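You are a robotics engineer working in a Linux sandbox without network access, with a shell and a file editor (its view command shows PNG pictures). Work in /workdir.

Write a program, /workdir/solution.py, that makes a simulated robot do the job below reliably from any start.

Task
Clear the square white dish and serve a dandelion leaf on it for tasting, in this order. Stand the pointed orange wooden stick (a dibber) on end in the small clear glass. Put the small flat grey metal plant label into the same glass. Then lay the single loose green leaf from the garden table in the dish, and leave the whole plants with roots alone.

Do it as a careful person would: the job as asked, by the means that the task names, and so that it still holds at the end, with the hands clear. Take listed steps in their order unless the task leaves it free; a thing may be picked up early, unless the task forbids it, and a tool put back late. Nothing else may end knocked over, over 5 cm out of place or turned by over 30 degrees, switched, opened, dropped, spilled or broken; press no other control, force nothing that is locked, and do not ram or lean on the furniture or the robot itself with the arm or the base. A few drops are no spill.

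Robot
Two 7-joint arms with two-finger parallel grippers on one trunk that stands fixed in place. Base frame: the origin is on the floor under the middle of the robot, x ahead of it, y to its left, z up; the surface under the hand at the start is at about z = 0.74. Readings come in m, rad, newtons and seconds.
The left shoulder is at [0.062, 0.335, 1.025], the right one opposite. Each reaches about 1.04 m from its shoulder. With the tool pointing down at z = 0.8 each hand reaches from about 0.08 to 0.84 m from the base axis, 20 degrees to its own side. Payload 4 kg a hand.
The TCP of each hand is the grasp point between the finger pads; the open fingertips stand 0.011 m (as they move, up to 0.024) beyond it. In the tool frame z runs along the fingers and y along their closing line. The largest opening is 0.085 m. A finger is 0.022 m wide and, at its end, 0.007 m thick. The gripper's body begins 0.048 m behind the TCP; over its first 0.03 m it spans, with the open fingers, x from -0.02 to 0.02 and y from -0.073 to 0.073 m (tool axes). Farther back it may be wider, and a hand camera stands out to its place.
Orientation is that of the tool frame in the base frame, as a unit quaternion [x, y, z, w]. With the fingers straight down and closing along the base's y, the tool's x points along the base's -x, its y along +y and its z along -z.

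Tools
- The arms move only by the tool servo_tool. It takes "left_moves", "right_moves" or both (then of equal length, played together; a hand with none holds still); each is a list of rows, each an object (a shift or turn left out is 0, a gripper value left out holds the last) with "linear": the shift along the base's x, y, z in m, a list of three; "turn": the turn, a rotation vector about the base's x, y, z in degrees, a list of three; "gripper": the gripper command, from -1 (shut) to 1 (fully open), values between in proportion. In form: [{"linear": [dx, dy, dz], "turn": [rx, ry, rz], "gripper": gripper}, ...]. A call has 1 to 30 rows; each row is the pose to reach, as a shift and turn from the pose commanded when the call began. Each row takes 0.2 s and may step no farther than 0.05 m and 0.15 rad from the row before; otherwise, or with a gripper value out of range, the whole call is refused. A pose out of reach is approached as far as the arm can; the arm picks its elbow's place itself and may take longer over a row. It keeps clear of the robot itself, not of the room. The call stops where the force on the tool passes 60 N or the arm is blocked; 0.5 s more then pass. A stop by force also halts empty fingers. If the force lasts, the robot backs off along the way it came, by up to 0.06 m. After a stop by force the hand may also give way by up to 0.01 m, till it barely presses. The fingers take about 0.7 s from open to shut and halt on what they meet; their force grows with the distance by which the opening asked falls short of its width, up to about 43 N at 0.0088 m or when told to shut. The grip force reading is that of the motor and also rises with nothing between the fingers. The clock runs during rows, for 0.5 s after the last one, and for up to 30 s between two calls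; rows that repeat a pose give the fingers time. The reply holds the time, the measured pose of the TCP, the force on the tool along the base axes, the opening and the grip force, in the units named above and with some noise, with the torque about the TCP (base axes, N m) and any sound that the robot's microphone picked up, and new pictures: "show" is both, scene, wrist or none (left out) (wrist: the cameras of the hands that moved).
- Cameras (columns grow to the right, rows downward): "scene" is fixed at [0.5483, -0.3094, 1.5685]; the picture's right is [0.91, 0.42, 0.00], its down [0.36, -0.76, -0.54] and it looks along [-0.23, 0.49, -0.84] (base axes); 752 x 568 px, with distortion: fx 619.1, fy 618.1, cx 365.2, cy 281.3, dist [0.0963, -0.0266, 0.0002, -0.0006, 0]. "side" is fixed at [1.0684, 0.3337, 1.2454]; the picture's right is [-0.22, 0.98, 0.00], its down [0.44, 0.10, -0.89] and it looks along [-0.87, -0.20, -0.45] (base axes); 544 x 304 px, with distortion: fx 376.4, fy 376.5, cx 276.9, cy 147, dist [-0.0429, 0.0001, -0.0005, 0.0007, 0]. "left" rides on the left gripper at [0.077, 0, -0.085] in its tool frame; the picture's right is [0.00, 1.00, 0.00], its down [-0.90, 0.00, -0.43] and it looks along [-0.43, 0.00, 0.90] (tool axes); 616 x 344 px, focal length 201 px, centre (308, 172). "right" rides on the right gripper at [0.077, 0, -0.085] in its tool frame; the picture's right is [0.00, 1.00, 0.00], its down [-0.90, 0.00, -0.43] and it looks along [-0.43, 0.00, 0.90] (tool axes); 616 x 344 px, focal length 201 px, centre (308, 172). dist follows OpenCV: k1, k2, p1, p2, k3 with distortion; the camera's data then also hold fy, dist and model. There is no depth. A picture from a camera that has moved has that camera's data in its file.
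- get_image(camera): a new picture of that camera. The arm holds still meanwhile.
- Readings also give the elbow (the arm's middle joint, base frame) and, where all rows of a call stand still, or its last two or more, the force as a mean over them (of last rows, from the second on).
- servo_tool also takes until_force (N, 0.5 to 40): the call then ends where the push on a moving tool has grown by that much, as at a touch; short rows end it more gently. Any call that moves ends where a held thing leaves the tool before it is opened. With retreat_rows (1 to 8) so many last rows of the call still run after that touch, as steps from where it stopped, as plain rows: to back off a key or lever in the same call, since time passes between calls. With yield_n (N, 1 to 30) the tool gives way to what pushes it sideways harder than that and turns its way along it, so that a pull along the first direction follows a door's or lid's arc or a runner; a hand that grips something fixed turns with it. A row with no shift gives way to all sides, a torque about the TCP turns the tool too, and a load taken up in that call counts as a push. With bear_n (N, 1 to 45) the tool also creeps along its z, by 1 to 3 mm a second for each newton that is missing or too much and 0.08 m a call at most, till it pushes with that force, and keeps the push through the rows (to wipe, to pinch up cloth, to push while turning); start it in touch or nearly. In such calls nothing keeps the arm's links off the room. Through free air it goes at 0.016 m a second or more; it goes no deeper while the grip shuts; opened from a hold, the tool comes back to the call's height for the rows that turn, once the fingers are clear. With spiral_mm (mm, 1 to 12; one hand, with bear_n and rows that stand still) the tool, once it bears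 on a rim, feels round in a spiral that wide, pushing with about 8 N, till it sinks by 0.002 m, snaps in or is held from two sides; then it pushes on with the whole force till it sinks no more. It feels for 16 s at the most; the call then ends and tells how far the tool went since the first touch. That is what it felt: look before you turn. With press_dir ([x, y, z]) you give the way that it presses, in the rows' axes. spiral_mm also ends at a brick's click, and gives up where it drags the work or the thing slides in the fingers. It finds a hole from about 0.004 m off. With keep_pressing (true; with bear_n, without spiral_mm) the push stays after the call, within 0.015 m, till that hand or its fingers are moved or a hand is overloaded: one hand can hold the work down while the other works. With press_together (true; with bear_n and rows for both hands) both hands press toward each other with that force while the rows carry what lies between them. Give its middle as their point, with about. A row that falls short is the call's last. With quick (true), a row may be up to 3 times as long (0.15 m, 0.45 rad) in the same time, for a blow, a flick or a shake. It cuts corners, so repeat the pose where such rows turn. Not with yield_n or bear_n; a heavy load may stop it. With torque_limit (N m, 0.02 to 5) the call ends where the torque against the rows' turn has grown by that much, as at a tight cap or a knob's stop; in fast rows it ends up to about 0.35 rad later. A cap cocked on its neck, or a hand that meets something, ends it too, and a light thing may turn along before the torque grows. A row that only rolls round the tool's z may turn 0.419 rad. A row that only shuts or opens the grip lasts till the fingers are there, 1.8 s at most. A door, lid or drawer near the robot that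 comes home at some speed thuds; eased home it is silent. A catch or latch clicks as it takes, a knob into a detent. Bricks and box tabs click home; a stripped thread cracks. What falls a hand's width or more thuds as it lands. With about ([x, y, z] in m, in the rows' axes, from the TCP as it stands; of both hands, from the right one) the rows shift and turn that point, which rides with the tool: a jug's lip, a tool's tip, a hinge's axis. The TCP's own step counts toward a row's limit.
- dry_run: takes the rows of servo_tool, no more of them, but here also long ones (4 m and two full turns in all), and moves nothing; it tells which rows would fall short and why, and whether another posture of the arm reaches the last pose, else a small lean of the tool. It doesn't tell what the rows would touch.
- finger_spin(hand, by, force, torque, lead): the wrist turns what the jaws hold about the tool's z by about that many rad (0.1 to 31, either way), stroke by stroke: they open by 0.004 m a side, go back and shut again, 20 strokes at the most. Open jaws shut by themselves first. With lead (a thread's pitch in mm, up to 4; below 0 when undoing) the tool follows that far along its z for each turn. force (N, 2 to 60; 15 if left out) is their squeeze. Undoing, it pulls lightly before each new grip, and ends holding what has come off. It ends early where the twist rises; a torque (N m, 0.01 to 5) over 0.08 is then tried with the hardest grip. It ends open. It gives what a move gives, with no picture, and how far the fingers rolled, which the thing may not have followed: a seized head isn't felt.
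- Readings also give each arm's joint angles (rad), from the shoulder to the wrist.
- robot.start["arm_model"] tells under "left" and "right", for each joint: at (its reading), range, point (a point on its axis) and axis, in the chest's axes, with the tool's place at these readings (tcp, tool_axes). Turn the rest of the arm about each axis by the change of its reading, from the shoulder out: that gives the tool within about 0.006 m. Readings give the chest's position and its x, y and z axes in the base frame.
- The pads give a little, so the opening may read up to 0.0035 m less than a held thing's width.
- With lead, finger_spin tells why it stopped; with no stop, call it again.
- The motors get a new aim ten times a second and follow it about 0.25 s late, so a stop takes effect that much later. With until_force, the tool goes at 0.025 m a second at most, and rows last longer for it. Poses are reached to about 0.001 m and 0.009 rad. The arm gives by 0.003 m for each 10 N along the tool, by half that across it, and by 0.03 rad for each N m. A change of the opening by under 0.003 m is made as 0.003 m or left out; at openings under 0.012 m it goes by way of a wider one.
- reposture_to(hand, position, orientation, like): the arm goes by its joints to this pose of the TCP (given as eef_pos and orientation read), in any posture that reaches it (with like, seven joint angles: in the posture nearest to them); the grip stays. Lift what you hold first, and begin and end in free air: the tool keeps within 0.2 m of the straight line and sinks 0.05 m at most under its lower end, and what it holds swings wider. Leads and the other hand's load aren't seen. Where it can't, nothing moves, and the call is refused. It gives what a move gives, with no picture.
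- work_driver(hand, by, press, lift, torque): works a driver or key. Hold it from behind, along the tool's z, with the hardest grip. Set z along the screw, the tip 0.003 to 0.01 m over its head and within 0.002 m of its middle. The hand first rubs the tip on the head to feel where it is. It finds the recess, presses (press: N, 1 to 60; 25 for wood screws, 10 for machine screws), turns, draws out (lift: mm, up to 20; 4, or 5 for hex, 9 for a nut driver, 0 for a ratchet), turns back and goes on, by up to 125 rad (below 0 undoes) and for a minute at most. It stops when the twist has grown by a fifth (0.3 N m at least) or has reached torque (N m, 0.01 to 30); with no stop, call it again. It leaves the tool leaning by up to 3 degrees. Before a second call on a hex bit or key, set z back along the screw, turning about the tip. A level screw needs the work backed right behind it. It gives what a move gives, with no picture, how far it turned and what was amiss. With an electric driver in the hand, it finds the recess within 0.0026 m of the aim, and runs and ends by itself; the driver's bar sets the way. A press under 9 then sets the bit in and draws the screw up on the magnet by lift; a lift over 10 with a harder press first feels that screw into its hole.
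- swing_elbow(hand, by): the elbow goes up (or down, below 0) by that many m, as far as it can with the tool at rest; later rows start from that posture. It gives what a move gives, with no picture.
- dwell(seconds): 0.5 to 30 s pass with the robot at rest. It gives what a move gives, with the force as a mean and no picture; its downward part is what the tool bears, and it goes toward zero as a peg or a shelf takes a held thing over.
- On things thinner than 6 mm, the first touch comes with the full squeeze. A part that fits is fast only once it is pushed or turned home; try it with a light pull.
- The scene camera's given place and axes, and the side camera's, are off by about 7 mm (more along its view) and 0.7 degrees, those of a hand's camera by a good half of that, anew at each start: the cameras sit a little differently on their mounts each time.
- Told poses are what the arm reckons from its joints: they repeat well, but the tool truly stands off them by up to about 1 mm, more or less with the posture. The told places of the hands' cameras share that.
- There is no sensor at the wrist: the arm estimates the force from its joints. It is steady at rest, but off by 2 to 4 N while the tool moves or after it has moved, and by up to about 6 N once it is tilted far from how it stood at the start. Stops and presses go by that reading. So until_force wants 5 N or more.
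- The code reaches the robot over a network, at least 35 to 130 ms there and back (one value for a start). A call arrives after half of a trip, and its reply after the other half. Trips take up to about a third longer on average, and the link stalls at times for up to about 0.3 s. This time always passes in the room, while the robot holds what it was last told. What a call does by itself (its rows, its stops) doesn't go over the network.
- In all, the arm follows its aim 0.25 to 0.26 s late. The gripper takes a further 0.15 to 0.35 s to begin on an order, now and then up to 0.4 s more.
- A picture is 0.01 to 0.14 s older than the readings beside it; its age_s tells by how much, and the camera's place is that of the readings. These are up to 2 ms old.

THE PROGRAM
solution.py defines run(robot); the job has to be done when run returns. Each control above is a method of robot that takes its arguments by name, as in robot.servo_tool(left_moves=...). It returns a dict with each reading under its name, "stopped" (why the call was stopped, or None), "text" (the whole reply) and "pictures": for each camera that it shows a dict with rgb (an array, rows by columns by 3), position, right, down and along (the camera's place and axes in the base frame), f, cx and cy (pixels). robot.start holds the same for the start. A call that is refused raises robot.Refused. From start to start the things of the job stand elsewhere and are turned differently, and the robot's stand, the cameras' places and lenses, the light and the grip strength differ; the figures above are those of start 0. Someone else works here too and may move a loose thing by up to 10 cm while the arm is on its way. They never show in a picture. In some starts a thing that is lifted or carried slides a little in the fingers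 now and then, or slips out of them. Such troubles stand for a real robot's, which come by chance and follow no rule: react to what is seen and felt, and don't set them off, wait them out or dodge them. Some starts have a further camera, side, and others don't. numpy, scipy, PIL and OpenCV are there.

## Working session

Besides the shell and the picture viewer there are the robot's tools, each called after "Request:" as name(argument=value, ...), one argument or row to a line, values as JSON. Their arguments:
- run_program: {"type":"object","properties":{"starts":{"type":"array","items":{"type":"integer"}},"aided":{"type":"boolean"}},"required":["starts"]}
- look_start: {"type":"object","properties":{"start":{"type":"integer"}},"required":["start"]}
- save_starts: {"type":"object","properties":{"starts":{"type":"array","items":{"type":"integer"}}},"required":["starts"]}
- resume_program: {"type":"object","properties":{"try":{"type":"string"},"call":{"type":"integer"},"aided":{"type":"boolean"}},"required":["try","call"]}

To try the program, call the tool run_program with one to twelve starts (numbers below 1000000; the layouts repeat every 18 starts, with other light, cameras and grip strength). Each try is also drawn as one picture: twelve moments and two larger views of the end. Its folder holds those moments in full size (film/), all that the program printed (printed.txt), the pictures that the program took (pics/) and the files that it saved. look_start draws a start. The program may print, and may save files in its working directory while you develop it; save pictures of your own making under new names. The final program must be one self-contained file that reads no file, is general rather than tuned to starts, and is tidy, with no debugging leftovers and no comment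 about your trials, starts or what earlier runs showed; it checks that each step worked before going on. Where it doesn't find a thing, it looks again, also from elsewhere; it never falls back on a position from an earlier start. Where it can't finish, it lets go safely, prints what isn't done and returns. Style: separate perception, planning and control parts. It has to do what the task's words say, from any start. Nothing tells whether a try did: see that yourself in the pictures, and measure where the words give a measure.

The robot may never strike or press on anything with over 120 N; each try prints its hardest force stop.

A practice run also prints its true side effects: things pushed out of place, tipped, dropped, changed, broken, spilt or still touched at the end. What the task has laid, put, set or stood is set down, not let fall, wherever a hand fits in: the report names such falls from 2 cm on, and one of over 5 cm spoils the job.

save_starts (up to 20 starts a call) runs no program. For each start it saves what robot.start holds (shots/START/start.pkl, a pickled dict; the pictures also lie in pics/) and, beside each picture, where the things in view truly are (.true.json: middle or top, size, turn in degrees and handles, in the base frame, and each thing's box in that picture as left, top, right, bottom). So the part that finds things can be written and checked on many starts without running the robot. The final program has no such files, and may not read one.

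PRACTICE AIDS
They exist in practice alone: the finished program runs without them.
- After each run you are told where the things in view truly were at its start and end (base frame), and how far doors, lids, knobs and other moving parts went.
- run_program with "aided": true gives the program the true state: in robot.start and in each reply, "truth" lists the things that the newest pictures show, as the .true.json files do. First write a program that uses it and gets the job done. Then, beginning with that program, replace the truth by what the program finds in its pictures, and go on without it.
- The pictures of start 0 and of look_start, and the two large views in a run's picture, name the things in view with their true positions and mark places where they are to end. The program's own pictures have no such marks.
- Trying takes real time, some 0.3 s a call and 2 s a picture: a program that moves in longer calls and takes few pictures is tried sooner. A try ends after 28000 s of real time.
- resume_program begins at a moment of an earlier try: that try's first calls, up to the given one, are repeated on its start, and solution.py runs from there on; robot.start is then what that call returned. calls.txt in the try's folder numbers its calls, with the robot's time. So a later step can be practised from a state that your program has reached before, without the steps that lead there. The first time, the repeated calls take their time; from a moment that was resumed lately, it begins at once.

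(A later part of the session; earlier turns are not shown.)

```bash
cd /workdir && cat mk.sh && wc -l src/*.py && ls
```

```text
cd /workdir; cat src/[a-e]*.py > main.py; cat main.py src/z_dev.py > solution.py; python -c "import solution"; python chk.py
  120 src/a1_geom.py
   84 src/a2_things.py
  163 src/b1_camera.py
  415 src/b2_detect.py
  324 src/c_plan.py
   86 src/d_control.py
  489 src/e_job.py
   35 src/survey1.py
   88 src/z_dev.py
 1804 total
cal.pkl
chk.py
dish.pkl
dl.py
e1.py
ed.py
exp1.py
exp10.py
exp11.py
exp2.py
exp3.py
exp4.py
exp5.py
exp6.py
exp7.py
exp8.py
exp9.py
expc.py
explib.py
gl.pkl
gl.py
glass.pkl
grid.py
gs.py
hv.py
lab.pkl
lg.py
lib0.py
lm.py
m.png
m2.png
main.py
mk.sh
mont.py
o.sh
pics
pr.sh
rp.py
runs
shots
solution.py
src
src_bak1
src_bak2
src_bak3
src_bak4
start0
summ.py
t1.py
t10.py
t11.py
t12.py
t13.py
t14.py
t15.py
t16.py
t17.py
t18.py
t19.py
t2.py
t20.py
t21.py
t22.py
t23.py
t24.py
t25.py
t3.py
t4.py
t5.py
t6.py
t7.py
t8.py
t9.pkl
t9.py
v
xp1.py
xp2.py
xp3.py
xp4.py
xq1.py
xq2.py
xq3.py
xq4.py
xq5.py
xq6.py
xq7.py
xq8.py
xq9.py
xr1.py
xs.py
xs1.py
xs2.py
zoom.py
```

```bash
cd /workdir && cat src/a1_geom.py src/a2_things.py src/c_plan.py
```

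```text
"""Clear the dish (dibber, then label, into the glass) and serve the loose leaf on it.

The left hand does the job and its camera does the looking.  Parts: geometry, perception,
planning, control, and the job itself.  Lengths are in metres, angles in degrees.
"""
import contextlib
import copy
import functools
import itertools
import math
from dataclasses import dataclass

import cv2
import numpy as np
from scipy import ndimage, optimize
from scipy.spatial.transform import Rotation

# ======================================================================================
# Geometry
# ======================================================================================

UP = np.array([0.0, 0.0, 1.0])


def unit(v):
    v = np.asarray(v, float)
    return v / np.maximum(np.linalg.norm(v, axis=-1, keepdims=True), 1e-12)


def direction(yaw, elevation=0.0):
    a, e = math.radians(yaw), math.radians(elevation)
    return np.array([math.cos(a) * math.cos(e), math.sin(a) * math.cos(e), math.sin(e)])


def yaw_of(v):
    return math.degrees(math.atan2(v[1], v[0]))


def elevation_of(v):
    return math.degrees(math.atan2(v[2], math.hypot(v[0], v[1])))


def wrap(angle, period=360.0):
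    return (angle + period / 2) % period - period / 2


def turn(axis, angle):
    return Rotation.from_rotvec(unit(axis) * math.radians(angle)).as_matrix()


def turn_onto(a, b):
    """The smallest rotation that takes direction a to direction b."""
    return Rotation.align_vectors([b], [a])[0].as_matrix()


def at_height(p, z):
    return np.array([p[0], p[1], z], float)


def flat_distance(a, b):
    return math.hypot(a[0] - b[0], a[1] - b[1])


def tool(heading, tilt=0.0):
    """Tool axes with the camera looking toward `heading`; `tilt` points the fingers that way."""
    return turn(UP, heading) @ turn([0, 1, 0], 180.0 - tilt)


@dataclass
class Pose:
    pos: np.ndarray
    rot: np.ndarray

    def to_base(self, points):
        return np.asarray(points) @ self.rot.T + self.pos

    def to_tool(self, points):
        return (np.asarray(points) - self.pos) @ self.rot

    def shifted(self, shift):
        return Pose(self.pos + shift, self.rot)

    def backed(self, distance):
        return self.shifted(-distance * self.rot[:, 2])

    def near(self, other, distance, angle):
        swing = Rotation.from_matrix(self.rot @ other.rot.T).magnitude()
        return np.linalg.norm(self.pos - other.pos) < distance and swing < math.radians(angle)

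    def heading(self, near=180.0):
        """The tool's twist about the vertical, counted in the turn that lies nearest to `near`."""
        q = Rotation.from_matrix(self.rot @ tool(0).T).as_quat()
        return near + wrap(2 * math.degrees(math.atan2(q[2], q[3])) - near)


def placing(rot, tool_point, target):
    """The pose with axes `rot` that puts a point given in the tool frame at `target`."""
    return Pose(np.asarray(target, float) - rot @ np.asarray(tool_point, float), rot)


def interpolate(poses, heading, step, turn_step):
    """Poses along a path, at most a step apart, without the first.

    `heading` is that of the first pose as the wrist is wound; larger turns go by way of the
    heading 180, which is the middle of the wrist's range.
    """
    out = []
    for a, b in zip(poses, poses[1:]):
        goal = b.heading(near=heading)
        if abs(goal - heading) > 10 and abs(goal - 180) > 180:
            goal = b.heading()
        leans = [Rotation.from_matrix(tool(h).T @ p.rot).as_rotvec() for h, p in ((heading, a), (goal, b))]
        sweep = abs(goal - heading) + math.degrees(np.linalg.norm(leans[1] - leans[0]))
        count = max(1, math.ceil(np.linalg.norm(b.pos - a.pos) / step), math.ceil(sweep / turn_step))
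        for t in np.arange(1, count + 1) / count:
            lean = Rotation.from_rotvec(leans[0] + t * (leans[1] - leans[0])).as_matrix()
            out.append(Pose(a.pos + t * (b.pos - a.pos), tool(heading + t * (goal - heading)) @ lean))
        heading = goal
    return out


# ---- The things, with their sizes; heights count from the table ----

TABLE, TABLE_RADIUS = 0.74, 0.70
DISH_HALF, DISH_CORNER, DISH_RIM, DISH_FLOOR = 0.0625, 0.018, 0.016, 0.0057
GLASS_RADIUS, GLASS_RIM, GLASS_FLOOR = 0.027, 0.058, 0.009
DIBBER_LENGTH = 0.127
DIBBER_PROFILE = 0.001 * np.array([[0, 2, 4, 8, 14, 22, 30, 40, 50, 55, 60, 80, 100, 118, 124, 127],
                                   [0, 4.7, 6.2, 7.8, 8.8, 9.2, 9, 7.7, 6.3, 7.7, 7.2, 6.8, 5.6, 4.3, 2.8, 0]])
DIBBER_BALANCE = -0.010   # its centre of gravity lies toward the handle
LABEL_LENGTH, LABEL_WIDTH = 0.058, 0.010
LEAF_LENGTH = 0.137
LEAF_GRIP = 0.044    # how far from its middle, toward the stem's end, the leaf is held


def dibber_radius(offset):
    """The dibber's radius at a distance from its middle toward its tip."""
    return np.interp(offset + DIBBER_LENGTH / 2, *DIBBER_PROFILE)


@dataclass
class Rod:
    """A long thing: its middle and its direction (for dibber and leaf, toward the tip)."""
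    centre: np.ndarray
    axis: np.ndarray

    def at(self, offset):
        return self.centre + np.multiply.outer(offset, self.axis)

    def into(self, pose):
        return Rod(pose.to_tool(self.centre), self.axis @ pose.rot)

    def out_of(self, pose):
        return Rod(pose.to_base(self.centre), pose.rot @ self.axis)

    def reversed(self):
        return Rod(self.centre, -self.axis)


def centred(held):
    """A thing in the tool frame once the pads have closed on it."""
    return Rod(held.centre * [1, 0, 1], unit(held.axis * [1, 0, 1]))


def carried(pose, before, after):
    """The pose that goes along with a thing as it shifts, turns about the vertical and tips."""
    swing = turn(UP, yaw_of(after.axis) - yaw_of(before.axis))
    swing = turn_onto(swing @ before.axis, after.axis) @ swing
    return Pose(after.centre + swing @ (pose.pos - before.centre), swing @ pose.rot)


@dataclass
class Dish:
    centre: np.ndarray   # on the table
    yaw: float

    def outside(self, points):
        """How far points lie beyond the rim, seen from above; negative inside."""
        local = np.abs((np.asarray(points) - self.centre) @ turn(UP, self.yaw))[..., :2]
        local -= DISH_HALF - DISH_CORNER
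        return np.linalg.norm(np.maximum(local, 0), axis=-1) + np.minimum(local.max(-1), 0) - DISH_CORNER

    def surface(self, points):
        """The height of the dish, or else of the table, under the points."""
        return self.centre[2] + np.interp(self.outside(points), [-0.0095, -0.004, -0.001, 0.0],
                                          [DISH_FLOOR, DISH_RIM, DISH_RIM, 0.0])


@dataclass
class Column:
    """An upright round thing."""
    centre: np.ndarray   # on the table
    radius: float
    height: float

    def covers(self, points, margin=0.0):
        return np.linalg.norm(points[..., :2] - self.centre[:2], axis=-1) < self.radius + margin

    def distance(self, points, hollow=False):
        local = points - self.centre
        out = np.hypot(local[..., 0], local[..., 1]) - self.radius
        out, above = (np.abs(out) - 0.001 if hollow else out), local[..., 2] - self.height
        return np.hypot(np.maximum(out, 0), np.maximum(above, 0)) + np.minimum(np.maximum(out, above), 0)


# ======================================================================================
# Planning
# ======================================================================================

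HUB = np.array([0.42, 0.15, 0.0])   # the middle of the area that the hand works in
LEFT_SHOULDER, WRIST_LENGTH = np.array([0.062, 0.335, 1.025]), 0.31
DIBBER_OPENING, LABEL_OPENING, LEAF_OPENING = 0.026, 0.020, 0.030
LABEL_SPAN = 0.065      # the opening that takes in the label's length
LABEL_RELEASE = 0.015   # the opening that lets go of it inside the glass


@functools.lru_cache(maxsize=None)
def hand_points(width, fingers_only=False):
    """Points on the hand's surface in the tool frame, densest on the fingers."""
    points = []
    for box in gripper_boxes(width) + WRIST_BOXES:
        finger = box[2][1] > 0
        if finger or not fingers_only:
            pitch = 0.005 if finger else 0.015
            axes = [np.linspace(low, high, math.ceil((high - low) / pitch) + 1) for low, high in box]
            lattice = np.stack(np.meshgrid(*axes, indexing="ij"), -1)
            skin = np.ones(lattice.shape[:3], bool)
            skin[1:-1, 1:-1, 1:-1] = False
            points.append(lattice[skin])
    return np.vstack(points)


def rod_points(rod, length):
    return rod.at(np.linspace(-0.5, 0.5, 21) * length)


@dataclass
class World:
    """What is known of the table top."""
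    obstacles: list
    top: Column = None
    dish: Dish = None
    glass: Column = None
    standing: Rod = None   # the dibber, once it is in the glass

    def room(self, points):
        """The least distance of the points from the things that stand on the table."""
        gaps = [column.distance(points).min() for column in self.obstacles]
        if self.glass:
            gaps.append(self.glass.distance(points, hollow=True).min())
        if self.standing:
            along = np.clip((points - self.standing.centre) @ self.standing.axis, -0.058, 0.058)
            gaps.append((np.linalg.norm(points - self.standing.at(along), axis=-1) - dibber_radius(along)).min())
        return min(gaps, default=1.0)

    def headroom(self, points):
        """The least height of the points above dish and table."""
        return (points[..., 2] - (self.dish.surface(points) if self.dish else TABLE)).min()

    def hand_room(self, poses, width):
        return min(self.room(pose.to_base(hand_points(width))) for pose in poses)


@dataclass
class Grasp:
    hover: Pose   # from here the hand goes straight in
    pose: Pose
    thing: Rod


def awkwardness(pose):
    """A cost for headings near the ends of the wrist's range, and for an elbow that is all but folded."""
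    extension = np.linalg.norm(pose.backed(WRIST_LENGTH).pos - LEFT_SHOULDER)
    return max(abs(pose.heading() - 180) - 120, 0) / 60 + max(0.275 - extension, 0) / 0.03


def ranked(options):
    """The plans of (merit, plan) pairs, best first."""
    return [plan for _, plan in sorted(options, key=lambda option: -option[0])]


def routes(world, start, heading, goal, body):
    """Clear paths for the body (points in the tool frame): up, across and down, the simplest and lowest first.

    A tool that leans toward something tall is set upright before it turns.
    """
    def clear(path, margin):
        swept = np.vstack([pose.to_base(body) for pose in interpolate(path, heading, 0.02, 10)])
        return world.room(swept) > margin and swept[:, 2].min() > TABLE + 0.035

    for upright, detour, lift in itertools.product((0, 1), (0, 1), (0.0, 0.02, 0.04, 0.06, 0.09, 0.12, 0.16)):
        z = max(start.pos[2], goal.pos[2]) + lift
        raised = Pose(at_height(start.pos, z), start.rot)
        ready = Pose(raised.pos, tool(heading)) if upright else raised
        across = [Pose(at_height(HUB, z), tool(180))] * detour + [Pose(at_height(goal.pos, z), goal.rot)]
        if clear([ready] + across, 0.018):
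            if not upright:
                yield [raised] + across + [goal]
            elif clear([raised, ready], min(world.room(raised.to_base(body)) - 0.002, 0.018)):
                yield [raised, ready] + across + [goal]


def viewpoints(world, point, heading, distance, slant, body):
    """Poses from which the camera sees the point, from about `heading` and `slant` off the vertical."""
    for further, swing in itertools.product((0, 0.04, 0.09), (0, -30, 30, -60, 60, -100, 100, 180)):
        for tilt in (slant - 15, slant + 3):
            lens = point - (distance + further) * direction(heading + swing, slant - 90)
            pose = placing(tool(heading + swing, tilt), LENS, lens)
            if awkwardness(pose) < 0.6 and world.room(pose.to_base(body)) > 0.025:
                yield pose


def dibber_grasps(world, dibber, offsets=(0.016, 0.022, 0.028, 0.034, 0.039), tilts=(-32, -22, -12, -5)):
    """Grasps of the shaft, with the camera on the handle's side, as deep as the ground allows."""
    options = []
    fingers = np.vstack([hand_points(DIBBER_OPENING, True), hand_points(0.015, True)])
    for offset, tilt, roll in itertools.product(offsets, tilts, range(-24, 25, 8)):
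        rot = turn(dibber.axis, roll) @ tool(yaw_of(dibber.axis), tilt + elevation_of(dibber.axis))
        pose = placing(rot, [0, 0, FINGER_TIP - 0.008], dibber.at(offset))
        lacking = max(0.0005 - world.headroom(pose.to_base(fingers)), 0.0)
        pose = pose.shifted(lacking * UP)
        held = dibber.into(pose)
        bite = FINGER_TIP - held.at(-held.centre[0] / held.axis[0])[2]
        room = world.hand_room([pose, pose.backed(0.03), pose.shifted(0.04 * UP)], DIBBER_OPENING)
        if bite > 0.0033 and room > 0.002:
            cost = (0.3 * abs(offset - np.mean(offsets)) + 4e-4 * abs(tilt - tilts[0]) + 1e-4 * abs(roll)
                    + 2 * lacking + 0.008 * awkwardness(pose.backed(0.05)))
            options.append((min(room, 0.012) - cost, Grasp(pose.backed(0.05), pose, dibber)))
    return ranked(options)


def dibber_holds(world, dibber):
    """Grasps anywhere along the dibber, good enough to move it to a better place."""
    return dibber_grasps(world, dibber, np.arange(-0.052, 0.053, 0.013), (0, -20, 20, 35))


def dibber_perches(world, grasp):
    """Ways to lay the grasped dibber across the dish's rim, where its shaft is free."""
    options = []
    for side, swing, out in itertools.product(range(4), (0, -20, 20), (0.035, 0.050)):
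        yaw = world.dish.yaw + 90 * side + swing
        perch = resting_dibber(*(world.dish.centre + out * direction(yaw))[:2], yaw, world.dish)
        pose = carried(grasp.pose, grasp.thing, perch)
        lacking = max(0.001 - world.headroom(pose.to_base(hand_points(DIBBER_OPENING, True))), 0.002)
        poses = [pose.shifted(0.05 * UP), pose.shifted(lacking * UP)]
        if lacking < 0.01 and world.hand_room(poses, DIBBER_OPENING) > 0.005 and dibber_grasps(world, perch):
            options.append((-lacking - 1e-4 * abs(pose.heading() - grasp.pose.heading()), poses))
    return ranked(options)


def dibber_stand(world, held, heading):
    """Poses that stand the held dibber on its handle in the glass, at the side that it is to lean to.

    They are: over the glass's middle, inside it, on its floor, and backed off after letting go.
    Nearer to the middle its handle would slide across the floor.
    """
    rot = turn_onto(tool(heading, 50) @ held.axis, direction(heading, 81)) @ tool(heading, 50)
    middle = placing(rot, held.at(0.008 - DIBBER_LENGTH / 2), world.glass.centre + (GLASS_FLOOR + 0.008) * UP)
    stand = middle.shifted(0.009 * direction(heading))
    return [middle.shifted(0.075 * UP), middle.shifted(0.022 * UP), stand, stand.backed(0.05)]


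def dibber_stands(world, held, present):
    """The ways to do that, preferring room for the hand, a lean away from the dish and little turning."""
    options = []
    for heading in range(15, 360, 15):
        poses = dibber_stand(world, held, heading)
        stand = poses[2]
        beside = World(world.obstacles).hand_room(poses[2:], 0.03)
        headroom = world.headroom(stand.to_base(hand_points(0.03)))
        if world.hand_room(poses[2:], 0.03) > 0.001 and beside > 0.008 and headroom > 0.015:
            away = min(flat_distance(stand.to_base(held.at(DIBBER_LENGTH / 2)), world.dish.centre), 0.26)
            cost = 1e-4 * abs(heading - present) + 0.02 * awkwardness(stand)
            options.append((min(beside, 0.03) + 0.4 * away - cost, poses))
    return ranked(options)


def label_pinches(world, label):
    """Grasps from straight above that take the flat label by its two ends."""
    options = []
    for swing, aside in itertools.product((90, -90), (0.0, -0.005, 0.005)):
        pose = placing(tool(yaw_of(label.axis) + swing), [aside, 0, finger_tip(LABEL_SPAN)], label.centre - 0.001 * UP)
        room = world.hand_room([pose, pose.shifted(0.03 * UP)], LABEL_SPAN)
        if room > 0.003 and world.headroom(pose.to_base(hand_points(LABEL_SPAN + 0.002, True))) > -0.0005:
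            cost = 0.5 * abs(aside) + 0.01 * awkwardness(pose) + 1e-5 * abs(pose.heading() - 180)
            options.append((min(room, 0.012) - cost, Grasp(pose.shifted(0.05 * UP), pose, label)))
    return ranked(options)


def label_holds(world, label):
    """Grasps of a leaning label's edges wherever the fingers get below them, good enough to move it."""
    options = []
    fingers = np.vstack([hand_points(width, True) + [slack, 0, 0]
                         for width in (LABEL_OPENING, LABEL_WIDTH) for slack in (-0.002, 0.002)])
    for swing, tilt, offset in itertools.product((0, 180), (0, -15, 15, -30), np.arange(-0.03, 0.031, 0.005)):
        pose = placing(tool(yaw_of(label.axis) + swing, tilt), [0, 0, FINGER_TIP - 0.006], label.at(offset))
        pose = pose.shifted(max(0.0003 - world.headroom(pose.to_base(fingers)), 0.0) * UP)
        x, _, z = pose.to_tool(rod_points(label, LABEL_LENGTH)).T
        bite = np.minimum(FINGER_TIP - z, 0.011 - np.abs(x)).max()
        room = world.hand_room([pose, pose.shifted(0.04 * UP)], LABEL_OPENING)
        if bite > 0.003 and room > 0.003:
            merit = min(room, 0.01) + 3 * min(bite, 0.006) - 1e-4 * abs(tilt) - 0.01 * awkwardness(pose)
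            options.append((merit, Grasp(pose.shifted(0.04 * UP), pose, label)))
    return ranked(options)


def label_drags(world, label):
    """Ways to draw the label, under the shut fingers' low edge, to where it can be pinched."""
    options = []
    label = label if label.axis[2] > 0 else label.reversed()
    points = rod_points(label, LABEL_LENGTH)
    offsets = (0.0, -0.012, 0.012) if label.axis[2] < 0.05 else (-0.02,)
    for yaw, distance in itertools.product(range(0, 360, 30), (0.016, 0.032, 0.048)):
        shift = distance * direction(yaw)
        goal = resting_label(*(label.centre + shift)[:2], yaw_of(label.axis), world.dish)
        level = abs(goal.axis[2]) < 0.02 and abs(goal.centre[2] - points[0, 2]) < 0.003
        way = np.vstack([points + shift / 2, points + shift])
        if not (level and world.headroom(way) > -0.001 and world.room(way) > 0.005 and label_pinches(world, goal)):
            continue
        space = min(world.room(points + shift), np.abs(world.dish.outside(points + shift)).min(), 0.04)
        for offset, swing, tilt in itertools.product(offsets, range(0, 360, 45), (-15, 15, -32, 32)):
            press = placing(tool(yaw_of(label.axis) + swing, tilt), low_edge(tilt), label.at(offset))
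            poses = [press.shifted(0.04 * UP), press, press.shifted(shift)]
            if world.headroom(press.to_base(hand_points(0.0, True))) > 0 and world.hand_room(poses, 0.0) > 0.003:
                cost = (0.3 * distance + 0.5 * abs(offset) + 1e-4 * abs(swing % 180 - 90) + 2e-4 * abs(tilt)
                        + 0.01 * awkwardness(press))
                options.append((space - cost, poses))
    return ranked(options)


def label_perches(world, grasp, width):
    """Ways to lay the grasped label across the dish's rim, where one end overhangs and can be gripped deeply."""
    options = []
    for side, aside in itertools.product(range(4), (-0.025, -0.012, 0.0, 0.012, 0.025)):
        yaw = world.dish.yaw + 90 * side
        middle = world.dish.centre + 0.0465 * direction(yaw) + aside * direction(yaw + 90)
        regrasp = label_grasp(resting_label(*middle[:2], yaw, world.dish), -30, 0)
        for label in (grasp.thing, grasp.thing.reversed()):
            lay = carried(grasp.pose, label, Rod(middle + (DISH_RIM + 0.004) * UP, direction(yaw)))
            lay = lay.shifted(max(0.002 - world.headroom(lay.to_base(hand_points(width, True))), 0.0) * UP)
            poses = [lay.shifted(0.025 * UP), lay]
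            room = min(world.hand_room([regrasp], LABEL_OPENING), world.hand_room(poses, width))
            if room > 0.004:
                cost = (0.1 * flat_distance(middle, label.centre) + 1e-4 * abs(lay.heading() - grasp.pose.heading())
                        + 0.02 * (awkwardness(regrasp) + awkwardness(lay)))
                options.append((min(room, 0.015) - cost, poses))
    return ranked(options)


def label_grasp(label, tilt, roll, reach=0.023):
    rot = turn(label.axis, roll) @ tool(yaw_of(label.axis), tilt)
    return placing(rot, low_edge(tilt), label.at(reach) - 0.007 * UP)


def label_grasps(world, label):
    """Deep grasps of the label's raised end."""
    options = []
    label = label if label.axis[2] > 0 else label.reversed()
    for tilt, roll, reach in itertools.product((-30, -22, -14, -38), (0, -10, 10), (0.023, 0.025, 0.027)):
        pose = label_grasp(label, tilt, roll, reach)
        room = world.hand_room([pose, pose.backed(0.025)], LABEL_OPENING)
        headroom = world.headroom(pose.to_base(hand_points(LABEL_OPENING, True)))
        if room > 0.002 and headroom > -0.001:
            cost = (2e-4 * abs(tilt + 30) + 3e-4 * abs(roll) + 0.5 * (reach - 0.023)
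                    + 0.008 * awkwardness(pose.backed(0.04)))
            options.append((min(room, 0.01) + 2 * min(headroom, 0.001) - cost,
                            Grasp(pose.backed(0.04), pose, label)))
    return ranked(options)


def label_drops(world, held, present):
    """Ways to put the held label's free end as low into the glass as the fingers and the dibber allow.

    Each is a pose over the glass and a pose in which to let go.
    """
    options = []
    floor = world.glass.centre + GLASS_FLOOR * UP
    lean = yaw_of(world.standing.at(-0.01) - floor)
    edges = np.vstack([rod_points(held, LABEL_LENGTH) + [0, side, 0] for side in (-0.005, 0.005)])
    near = np.vstack([hand_points(LABEL_RELEASE, True), edges])
    for swing, rise, back, share in itertools.product(range(-90, 91, 15), (70, 77, 84), (0.010, 0.014), (0.5, 1)):
        heading = lean + swing
        rot = turn_onto(tool(heading, 25) @ held.axis, direction(heading, rise)) @ tool(heading, 25)
        foot = floor - back * direction(lean + share * swing)
        way = direction(heading + 180, 84)
        landing = world.room(placing(rot, held.at(-LABEL_LENGTH / 2), foot).to_base(edges))
        for height in np.arange(0.003, 0.032, 0.003):
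            pose = placing(rot, held.at(-LABEL_LENGTH / 2), foot + height * UP)
            tight = world.room(np.vstack([pose.shifted(lift * way).to_base(near) for lift in (0, 0.02, 0.04)]))
            if tight > 0.002:
                poses = [pose.shifted(0.06 * way), pose]
                wide = World(world.obstacles).hand_room(poses, LABEL_RELEASE)
                if wide > 0.008 and world.hand_room(poses, LABEL_RELEASE) > 0.002:
                    merit = (3 * min(tight, 0.005) + 2 * min(landing, 0.003) + 0.3 * min(wide, 0.02) - 0.6 * height
                             - 2e-5 * abs(pose.heading() - present) - 0.005 * awkwardness(pose))
                    options.append((merit, poses))
                if tight > 0.005:
                    break
    return ranked(options)


def leaf_grasps(world, leaf):
    """Pinches of the stem from above, with the camera over the blade."""
    options = []
    for offset, swing in itertools.product((0.0, 0.012, 0.025, 0.045), (0, -15, 15, -30, 30)):
        grip = leaf.at(offset - LEAF_GRIP)
        pose = placing(tool(yaw_of(-leaf.axis) + swing), [0, 0, FINGER_TIP], grip)
        pose = pose.backed(-world.headroom(pose.to_base(hand_points(LEAF_OPENING, True))))
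        room = world.hand_room([pose, pose.shifted(0.04 * UP)], LEAF_OPENING)
        uneven = pose.pos[2] - FINGER_TIP - world.dish.surface(grip)
        if room > 0.003 and uneven < 0.002:
            options.append((min(room, 0.012) - 0.25 * offset - 2e-4 * abs(swing),
                            Grasp(pose.shifted(0.085 * UP), pose, leaf)))
    return ranked(options)


def leaf_lays(world, present):
    """Poses that bring the leaf down along a diagonal of the dish, leaning back to lift the drooping blade."""
    options = []
    for corner, tilt, back in itertools.product(range(4), (-22, -12, 0), (0.043, 0.035)):
        yaw = world.dish.yaw + 45 + 90 * corner
        grip = world.dish.centre + (DISH_FLOOR + 0.011) * UP + back * direction(yaw)
        pose = placing(tool(yaw, tilt), [0, 0, FINGER_TIP], grip)
        room = world.hand_room([pose, pose.shifted(0.04 * UP)], 0.02)
        if room > 0.004:
            cost = 3e-4 * (tilt + 22) - 0.3 * back + 3e-5 * abs(pose.heading() - present) + 0.01 * awkwardness(pose)
            options.append((min(room, 0.02) - cost, [pose.shifted(0.07 * UP), pose]))
    return ranked(options)
```

```bash
cd /workdir && cat src/d_control.py
```

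```text
# ======================================================================================
# Control
# ======================================================================================

FIRM_HOLD = 9.5   # newtons


class Hand:
    """One arm: moves it along poses and keeps its newest readings."""

    def __init__(self, robot, side):
        self.robot, self.side = robot, side
        self.read(robot.start)

    def read(self, reply):
        self.reply = reply
        self.pose = Pose(np.array(reply[self.side + "_eef_pos"], float),
                         Rotation.from_quat(reply[self.side + "_orientation"]).as_matrix())
        self.width = reply[self.side + "_width"]
        self.squeeze = reply[self.side + "_grip_force"]
        self.joints = reply[self.side + "_joint angles"]
        self.heading = self.pose.heading(near=180 - math.degrees(self.joints[6]))

    def contorted(self):
        """With its shoulder wound back or its forearm rolled over, the arm reaches few poses."""
        return abs(self.joints[0]) > 1.5 or abs(self.joints[4]) > 1.6

    def rows(self, poses):
        return [{"linear": (p.pos - self.pose.pos).tolist(),
                 "turn": Rotation.from_matrix(p.rot @ self.pose.rot.T).as_rotvec(degrees=True).tolist()}
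                for p in poses]

    def servo(self, rows, **options):
        self.read(self.robot.servo_tool(**{self.side + "_moves": rows}, **options))
        return self.reply["stopped"]

    def reaches(self, path):
        rows = self.rows(interpolate([self.pose] + path, self.heading, 0.5, 45))
        return "fall short" not in self.robot.dry_run(**{self.side + "_moves": rows})["text"]

    def move(self, path, step=0.04, turn_step=7.5, width=None, **options):
        """Follow the path; returns why the hand was stopped, or None."""
        poses = interpolate([self.pose] + path, self.heading, step, turn_step)
        poses.append(poses[-1])
        for first in range(0, len(poses), 22):
            stretch = poses[first:first + 22]
            rows = self.rows(stretch)
            if width is not None:
                rows[0]["gripper"] = 2 * width / FULL_OPENING - 1
            stopped = self.servo(rows, **options)
            if stopped or not self.pose.near(stretch[-1], 0.012, 6):
                return stopped or "the arm fell short"
        return None

    def grip(self, width, rows=4):
        return self.servo([{"gripper": min(2 * width / FULL_OPENING - 1, 1.0)}] * rows)

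    def clamp(self, widths=(0.0,)):
        """Close to the first width that gives a firm hold; fingers that stall early are eased and shut again."""
        for width in widths:
            self.grip(width)
            if self.squeeze > FIRM_HOLD or self.width < width + 0.0003:
                return
        self.grip(self.width + 0.004)
        self.grip(widths[-1])

    def press(self, depth):
        self.servo([{"linear": [0.0, 0.0, -depth]}] * 2)

    def picture(self):
        self.servo([{}], show="wrist")
        return self.reply["pictures"][self.side]

    def reposture(self, pose, joints):
        self.read(self.robot.reposture_to(hand=self.side, position=pose.pos.tolist(), like=joints,
                                          orientation=Rotation.from_matrix(pose.rot).as_quat().tolist()))

    def swing_aside(self, shoulder, goal):
        """Swing the arm about its shoulder, which leaves the wrist as it is."""
        sweep = yaw_of(goal - shoulder) - yaw_of(self.pose.pos - shoulder)
        start = self.pose
        poses = [Pose(start.pos + t * (goal - start.pos), turn(UP, t * sweep) @ start.rot)
                 for t in np.linspace(0, 1, 21)[1:]]
        self.servo(self.rows(poses))
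```

```bash
cd /workdir && cat src/e_job.py
```

```text
# ======================================================================================
# The job
# ======================================================================================

RIGHT_SHOULDER, RIGHT_REST = np.array([0.062, -0.335, 1.025]), np.array([0.27, -0.58, 1.08])
EASY_POSTURE = [0.4, 0.1, 0.0, 1.7, 0.0, 1.3, -0.3]   # joint angles in radians
SURVEY = [(75, -10, (0.45, -0.17, 1.06)), (130, -15, (0.42, 0.00, 1.02)), (180, 15, (0.55, 0.12, 1.09)),
          (180, -8, (0.43, 0.25, 1.05)), (230, -20, (0.53, 0.42, 1.07)), (285, -10, (0.52, 0.28, 1.03))]
SWEEP = [(x, y) for x, ys in ((0.38, (-0.25, -0.05, 0.15, 0.35)), (0.56, (0.4, 0.2, 0.0, -0.2))) for y in ys]
PINCH_PRESS = 0.005
ATTEMPTS = 8


class Setback(Exception):
    """A step did not work out; the job looks again and goes on from what it sees."""


@dataclass
class Load:
    """What the hand carries."""
    points: np.ndarray   # in the tool frame
    source: Pose         # where it was taken
    least_width: float   # the fingers are empty when they read less


class Job:
    def __init__(self, robot):
        self.robot = robot
        self.hand = Hand(robot, "left")
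        self.calibration = Calibration(np.zeros(3), np.zeros(3), np.ones(3))
        self.world = World([])
        self.load = None
        self.last_view = None
        self.seen = {}   # where each thing was last seen
        self.lean = 180.0           # the way in which the dibber is stood to lean
        self.glass_views = []       # of the glass with the dibber alone in it
        self.label_lifted = False   # since it was last seen lying
        self.label_gone = False     # it left the fingers on the way to the glass and has not been seen lying since
        self.leaf_laid = False

    # ---- Getting about ----

    def body(self, width=None):
        points = hand_points(round(max(width or 0, self.hand.width), 3))
        return np.vstack([points, self.load.points]) if self.load else points

    def carry_out(self, path, **options):
        stopped = self.hand.move(path, **options)
        if stopped:
            raise Setback("a move was cut short: " + stopped)

    def feel(self, path, step=0.003, beyond=0.0):
        """Go slowly along the path, and so far beyond it downward; True if the hand touched something.

        The force reading is rough, so a touch short of the path's end counts only if it comes twice.
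        """
        hand, goal, earlier = self.hand, path[-1], None
        path = path[:-1] + [goal.shifted(-beyond * UP)]
        for _ in range(5):
            stopped = hand.move(path, step=step, until_force=5)
            if not stopped:
                return False
            if "force" not in stopped:
                raise Setback("a move was cut short: " + stopped)
            if hand.pose.pos[2] < goal.pos[2] + 0.002 or earlier and hand.pose.near(earlier, 0.0015, 5):
                break
            earlier, path = hand.pose, path[-1:]
        return True

    def travel(self, goal, width=None, then=()):
        """Take a clear route to the pose, if the arm can also go on through `then`; tells whether it did."""
        hand = self.hand
        for path in itertools.islice(routes(self.world, hand.pose, hand.heading, goal, self.body(width)), 0, 4, 3):
            if hand.reaches(path + list(then)):
                self.carry_out(path, width=width)
                return True
        return False

    def approach(self, plans, what, width=None):
        """Travel to the first pose of the best plan whose poses are all in reach."""
        plans = list(itertools.islice(plans, 25))
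        for poses in plans:
            if self.travel(poses[0], width, poses[1:]):
                return poses
        if plans and self.unwind():
            return self.approach(plans, what, width)
        raise Setback("there is no clear way to " + what)

    def within_reach(self, grasps):
        return any(self.hand.reaches([grasp.hover, grasp.pose]) for grasp in grasps[:12])

    def rise(self):
        hand = self.hand
        hand.move([Pose(at_height(hand.pose.pos, max(hand.pose.pos[2], TABLE + 0.25)), hand.pose.rot)])

    def unwind(self):
        """Bring a contorted arm back to an easy posture; tells whether that was needed and worked."""
        hand = self.hand
        if not hand.contorted():
            return False
        hub = at_height(HUB, TABLE + 0.3)
        if hand.pose.pos[2] < TABLE + 0.24 and not self.travel(Pose(hub, hand.pose.rot)):
            self.rise()
        hand.reposture(Pose(hub, tool(180)), EASY_POSTURE)
        return not hand.contorted()

    def set_fingers_down(self, pose, press=0.001):
        """Lower the fingers to the ground; the arm gives, so each millimetre of press adds a few newtons."""
        self.carry_out([pose.shifted(0.02 * UP)], step=0.02)
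        self.feel([pose.shifted(0.005 * UP)])
        if self.hand.pose.pos[2] > pose.pos[2] + 0.007:
            raise Setback("the fingers meet something above the ground")
        self.feel([pose], 0.001, beyond=0.005)
        self.hand.press(press)

    def take_up(self, points, least_width):
        self.load = Load(points, self.hand.pose, least_width)
        self.check_load()

    def check_load(self):
        if self.hand.width < self.load.least_width:
            raise Setback("the fingers are empty")

    def release(self, width):
        self.load = None
        self.hand.grip(width)

    def let_go(self):
        """Put back what the hand may still hold, and rise clear."""
        hand, load = self.hand, self.load
        if load and hand.width > load.least_width:
            with contextlib.suppress(Setback):
                if not hand.pose.near(load.source, 0.03, 5):
                    self.travel(load.source.shifted(0.03 * UP))
                self.feel([Pose(at_height(hand.pose.pos, load.source.pos[2]), hand.pose.rot)])
        self.release(hand.width + 0.008)
        hand.move([hand.pose.shifted(0.04 * UP)], step=0.015)

    # ---- Looking ----

    def view(self):
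        picture = self.hand.picture()
        self.last_view = View(picture, self.hand.pose, self.hand.width, self.calibration)
        return self.last_view

    def look_at(self, point, heading=None, distance=0.21, slant=5.0):
        heading = self.hand.heading if heading is None else heading
        width = None if self.load else FULL_OPENING
        if self.load:
            point = point + 0.06 * direction(heading + 90)   # to see past it
        else:
            self.unwind()
        self.approach(([pose] for pose in viewpoints(self.world, point, heading, distance, slant, self.body(width))),
                      "a viewpoint", width)
        return self.view()

    def search(self, name, find, places=(), heading=None, distance=0.22):
        """Look for a thing where it was, at other likely places, then all over; find(view, grid) tells it."""
        last = self.seen.get(name)
        likely = ([last.centre] if last else []) + list(places)
        for index, place in enumerate(likely + SWEEP):
            point = at_height(place, TABLE)
            try:
                view = self.look_at(point, heading, distance if index < len(likely) else 0.28)
                found = find(view, Grid(point[:2], 0.2, 0.0015))
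                if found and flat_distance(found.centre, point) > 0.05:
                    view = self.look_at(at_height(found.centre, TABLE), heading, distance)
                    found = find(view, Grid(found.centre[:2], 0.14, 0.0015))
            except Setback:
                found = None
            if self.load:
                self.check_load()
            if found:
                self.seen[name] = found
                return found
        raise Setback(f"the {name} is nowhere to be seen")

    def close_in(self, name, find, plan, width):
        """Hover over a thing and look again, until the hand is at the start of a grasp that plan() still gives."""
        grasps = plan(self.world, self.seen[name])
        for _ in range(4):
            self.approach(([grasp.hover, grasp.pose] for grasp in grasps), "the " + name, width)
            found = find(self.view(), Grid(self.seen[name].centre[:2], 0.2, 0.0015))
            if not found:
                break
            self.seen[name] = found
            grasps = plan(self.world, found)
            for grasp in grasps:
                if grasp.hover.near(self.hand.pose, 0.008, 6) and self.hand.reaches([grasp.pose]):
                    return grasp
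        raise Setback(f"the {name} is no longer where it was")

    def survey(self):
        """Look over the table, calibrate the camera on it, and find the things."""
        hand, world = self.hand, self.world
        views = [self.view()]
        self.unwind()
        for heading, tilt, lens in SURVEY if hand.heading < 180 else SURVEY[::-1]:
            if self.travel(placing(tool(heading, tilt), LENS, lens), FULL_OPENING):
                views.append(self.view())
        self.calibration = calibrate(views, self.calibration)
        world.top = find_table(views)
        world.dish = self.seen["dish"] = find_dish(views, WORK_AREA)
        world.obstacles = find_obstacles(views, world.top, world.dish)
        if not world.dish:
            self.locate_dish()
        self.seen["dibber"] = find_lying_dibber(views, WORK_AREA, world.dish)
        self.seen["leaf"] = find_leaf(views, WORK_AREA)
        places = glass_candidates(views, Grid((0.5, 0.15), (0.3, 0.45), 0.0015), world.obstacles, 3)
        self.locate_glass([centre for centre, _ in places], 180)

    # ---- Dish and glass ----

    def locate_dish(self):
        self.world.dish = self.search("dish", lambda view, grid: find_dish([view], grid, self.world.dish))
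        return self.world.dish

    def track_dish(self, view):
        """Note where the dish is, if the view shows it from well above."""
        dish = find_dish([view], Grid(self.world.dish.centre[:2], 0.2, 0.002), self.world.dish)
        if not dish or elevation_of(view.position - dish.centre) < 52:
            return None
        self.world.dish = self.seen["dish"] = dish
        return dish

    def glass_in(self, view, grid):
        (centre, score), = glass_candidates([view], grid, self.world.obstacles, 1, self.world.glass)
        return Column(centre, GLASS_RADIUS, GLASS_RIM) if score > 0.46 else None

    def locate_glass(self, places=(), heading=None, distance=0.22):
        """Find the glass from above; tells whether it is where it was."""
        world, before = self.world, self.world.glass
        world.glass = self.search("glass", self.glass_in, places, heading, distance)
        if world.standing:
            world.standing.centre += world.glass.centre - before.centre
        return before and flat_distance(before.centre, world.glass.centre) < 0.004

    def hover_over_glass(self, plan, held):
        """Bring the held thing to the start of a way into the glass, afresh if the glass has moved."""
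        world, confirmed = self.world, False
        for _ in range(4):
            poses = self.approach(plan(world, held, self.hand.heading), "the glass")
            glass = self.glass_in(self.view(), Grid(world.glass.centre[:2], 0.14, 0.001))
            self.check_load()
            if confirmed or glass and flat_distance(glass.centre, world.glass.centre) < 0.004:
                return poses
            confirmed = self.locate_glass(distance=0.27)
        raise Setback("the glass does not stay where it is seen")

    def inspect_glass(self):
        """Look at the glass from above and from two sides, and note how the dibber stands in it."""
        world = self.world
        self.locate_glass(heading=self.lean, distance=0.27)
        views = [self.last_view]
        for side in (-45, 45):
            views.append(self.look_at(world.glass.centre + 0.04 * UP, self.lean + side, 0.22, 25))
        world.standing = find_standing_dibber(views, world.glass)
        return views

    # ---- The dibber ----

    def find_dibber(self, view, grid):
        self.track_dish(view)
        return find_lying_dibber([view], grid, self.world.dish)

    def grasp_dibber(self, plan):
        hand = self.hand
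        grasp = self.close_in("dibber", self.find_dibber, plan, DIBBER_OPENING)
        self.carry_out([grasp.pose.backed(0.025)], step=0.015)
        self.feel([grasp.pose])
        hand.clamp()
        held = centred(grasp.thing.into(hand.pose))
        self.take_up(rod_points(held, DIBBER_LENGTH), 0.005)
        if hand.width > 0.021 or not hand.pose.near(grasp.pose, 0.005, 3):
            raise Setback("the fingers do not sit well on the dibber")
        self.carry_out([hand.pose.shifted(0.05 * UP)], step=0.015)
        return grasp, held

    def perch_dibber(self):
        """Move the dibber from where the fingers cannot get at its shaft."""
        grasp, _ = self.grasp_dibber(dibber_holds)
        over, lay = self.approach(dibber_perches(self.world, grasp), "the dish's rim")
        self.feel([lay])
        self.release(DIBBER_OPENING)
        self.carry_out([over], step=0.015)

    def pick_dibber(self):
        world = self.world
        for _ in range(2):
            last = self.seen.get("dibber")
            dibber = self.search("dibber", self.find_dibber, [world.dish.centre, world.glass.centre],
                                 last and yaw_of(last.axis) % 360)
            if self.within_reach(dibber_grasps(world, dibber)):
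                break
            self.perch_dibber()
        return self.grasp_dibber(dibber_grasps)[1]

    def stand_dibber(self):
        held = self.pick_dibber()
        _, inside, stand, clear = self.hover_over_glass(dibber_stands, held)
        self.lean = stand.heading()
        if self.feel([inside], 0.005):
            raise Setback("the dibber meets something on its way into the glass")
        if not self.feel([stand.shifted(0.01 * UP), stand.shifted(0.002 * UP)], 0.001, beyond=0.009):
            raise Setback("the dibber does not meet the glass's floor")
        self.world.standing = held.out_of(self.hand.pose)
        self.release(0.03)
        self.carry_out([clear], step=0.015)

    def dibber_is_in(self):
        self.glass_views = self.inspect_glass()
        return bool(self.world.standing)

    # ---- The label ----

    def find_label(self, view, grid):
        world = self.world
        self.track_dish(view)
        return find_lying_label(view, grid, world.top, world.dish, world.obstacles + [world.glass])

    def drag_label(self):
        """Draw the label away from what leaves the fingers no room beside it."""
        hand = self.hand
        _, press, goal = self.approach(label_drags(self.world, self.seen["label"]), "the label", 0.0)
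        self.set_fingers_down(press)
        self.carry_out([hand.pose.shifted(goal.pos - press.pos - 0.001 * UP)], step=0.004)
        self.carry_out([hand.pose.shifted(0.04 * UP)], step=0.015)

    def pinch_label(self, grasp):
        """The pads get hardly a millimetre of the flat label's ends, so they bear on the ground while they close."""
        hand = self.hand
        self.set_fingers_down(grasp.pose, PINCH_PRESS)
        hand.grip(LABEL_LENGTH - 0.004, 2)
        hand.press(-PINCH_PRESS - 0.002)
        self.take_up(rod_points(grasp.thing.into(hand.pose), LABEL_LENGTH), LABEL_LENGTH - 0.002)

    def grasp_label(self, grasp):
        """Close on the leaning label's edges, no harder than it takes to hold it."""
        hand = self.hand
        self.carry_out([grasp.pose.shifted((grasp.hover.pos - grasp.pose.pos) / 2)], step=0.015)
        self.feel([grasp.pose])
        hand.clamp((0.007, 0.002))
        if hand.width > LABEL_WIDTH + 0.002:
            raise Setback("the fingers do not close on the label")
        held = centred(grasp.thing.into(hand.pose))
        self.take_up(rod_points(held, LABEL_LENGTH), LABEL_WIDTH - 0.0015)
        return held

    def perch_label(self, plan, take, width):
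        """Take the label in the best way that it allows, and lay it across the dish's rim."""
        hand, world = self.hand, self.world
        grasp = self.close_in("label", self.find_label, plan, width)
        perches = [poses for poses in label_perches(world, grasp, width)[:6] if hand.reaches(poses)]
        if not perches:
            raise Setback("there is no place on the rim for the label")
        over, lay = perches[0]
        take(grasp)
        if world.dish.outside(grasp.thing.centre) < 0 and lay.near(hand.pose, 0.09, 35):
            self.carry_out([Pose(at_height(hand.pose.pos, max(hand.pose.pos[2] + 0.008, lay.pos[2])), hand.pose.rot),
                            lay], step=0.012)
        else:
            self.carry_out([hand.pose.shifted(0.04 * UP)], step=0.015)
            self.check_load()
            over, lay = self.approach(perches, "the dish's rim")
            self.carry_out([lay], step=0.012)
        self.release(width)
        self.carry_out([over], step=0.015)

    def pick_label(self):
        """Take the label by a raised end; one that has none within reach is first laid across the rim."""
        hand, world = self.hand, self.world
        for _ in range(7):
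            self.label_gone = self.label_lifted
            label = self.search("label", self.find_label, [world.dish.centre, world.glass.centre], 170)
            self.label_gone = self.label_lifted = False
            leaning = abs(elevation_of(label.axis)) > 8
            if leaning and self.within_reach(label_grasps(world, label)):
                break
            if leaning and self.within_reach(label_holds(world, label)):
                self.perch_label(label_holds, self.grasp_label, LABEL_OPENING)
            elif not leaning and self.within_reach(label_pinches(world, label)):
                self.perch_label(label_pinches, self.pinch_label, LABEL_SPAN)
            else:
                self.drag_label()
        else:
            raise Setback("the label does not come to lie where it can be taken")
        held = self.grasp_label(self.close_in("label", self.find_label, label_grasps, LABEL_OPENING))
        self.carry_out([hand.pose.shifted(0.04 * UP)], step=0.012)
        self.check_load()
        self.label_lifted = True
        return held

    def put_label(self):
        if not self.world.standing:
            raise Setback("the dibber is not seen standing in the glass")
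        over, drop = self.hover_over_glass(label_drops, self.pick_label())
        if self.feel([drop], 0.004) and not self.hand.pose.near(drop, 0.015, 5):
            raise Setback("the label meets something on its way into the glass")
        self.label_gone = True
        self.release(LABEL_RELEASE)
        self.carry_out([over], step=0.012)

    def label_is_in(self):
        """The label shows in the glass; edge on it shows faintly, which will do if it lies nowhere else."""
        world = self.world
        views = self.inspect_glass()
        clarity = label_in_glass(views, self.glass_views, world.glass)
        if not world.standing or clarity < (0.1 if self.label_gone else 0.3):
            return False
        return clarity > 0.3 or not self.find_label(views[0], Grid(world.glass.centre[:2], 0.2, 0.0015))

    # ---- The leaf ----

    def find_leaf(self, view, grid):
        return find_leaf([view], grid)

    def pick_leaf(self):
        hand = self.hand
        self.search("leaf", self.find_leaf, [self.world.dish.centre], 150, 0.25)
        grasp = self.close_in("leaf", self.find_leaf, leaf_grasps, LEAF_OPENING)
        self.set_fingers_down(grasp.pose)
        hand.clamp()
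        self.take_up(np.linspace([0, 0, FINGER_TIP], [0.1, 0, 0.07], 12), 0.0003)
        self.carry_out([hand.pose.shifted(0.07 * UP)], step=0.012)
        self.check_leaf()

    def check_leaf(self):
        if not leaf_in_fingers(self.view()):
            self.load = None
            raise Setback("the leaf is not in the fingers")

    def lay_leaf(self):
        hand, world = self.hand, self.world
        self.leaf_laid = False
        self.pick_leaf()
        for _ in range(4):
            over, lay = self.approach(leaf_lays(world, hand.heading), "the dish")
            self.check_leaf()
            planned = world.dish
            dish = self.track_dish(self.last_view) or self.locate_dish()
            if flat_distance(dish.centre, planned.centre) < 0.005 and hand.pose.near(over, 0.005, 3):
                break
        else:
            raise Setback("the dish does not stay where it is seen")
        self.carry_out([lay.shifted(0.012 * UP)], step=0.012)
        self.feel([lay])
        self.seen["leaf"], self.leaf_laid = None, True
        self.release(0.02)
        self.carry_out([over], step=0.012)

    def leaf_is_in(self):
        dish = self.locate_dish()
        return self.leaf_laid and leaf_in_dish(self.last_view, dish)

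    # ---- The whole ----

    def attempt(self, action):
        """Run an action; after a setback, let go safely and return None."""
        try:
            return action()
        except (Setback, self.robot.Refused) as setback:
            print(setback)
            self.let_go()
            return None

    def accomplish(self, step, check):
        for _ in range(ATTEMPTS):
            self.attempt(step)
            if self.attempt(check):
                return True
        return False

    def run(self):
        steps = [("stand the dibber in the glass", self.stand_dibber, self.dibber_is_in),
                 ("put the label into the glass", self.put_label, self.label_is_in),
                 ("lay the leaf in the dish", self.lay_leaf, self.leaf_is_in)]
        Hand(self.robot, "right").swing_aside(RIGHT_SHOULDER, RIGHT_REST)
        done = 0
        if self.accomplish(self.survey, lambda: self.world.glass):
            while done < len(steps) and self.accomplish(*steps[done][1:]):
                done += 1
        self.rise()
        print("Not done: " + "; ".join(name for name, _, _ in steps[done:]) if steps[done:] else "The job is done.")


def run(robot):
    Job(robot).run()
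```

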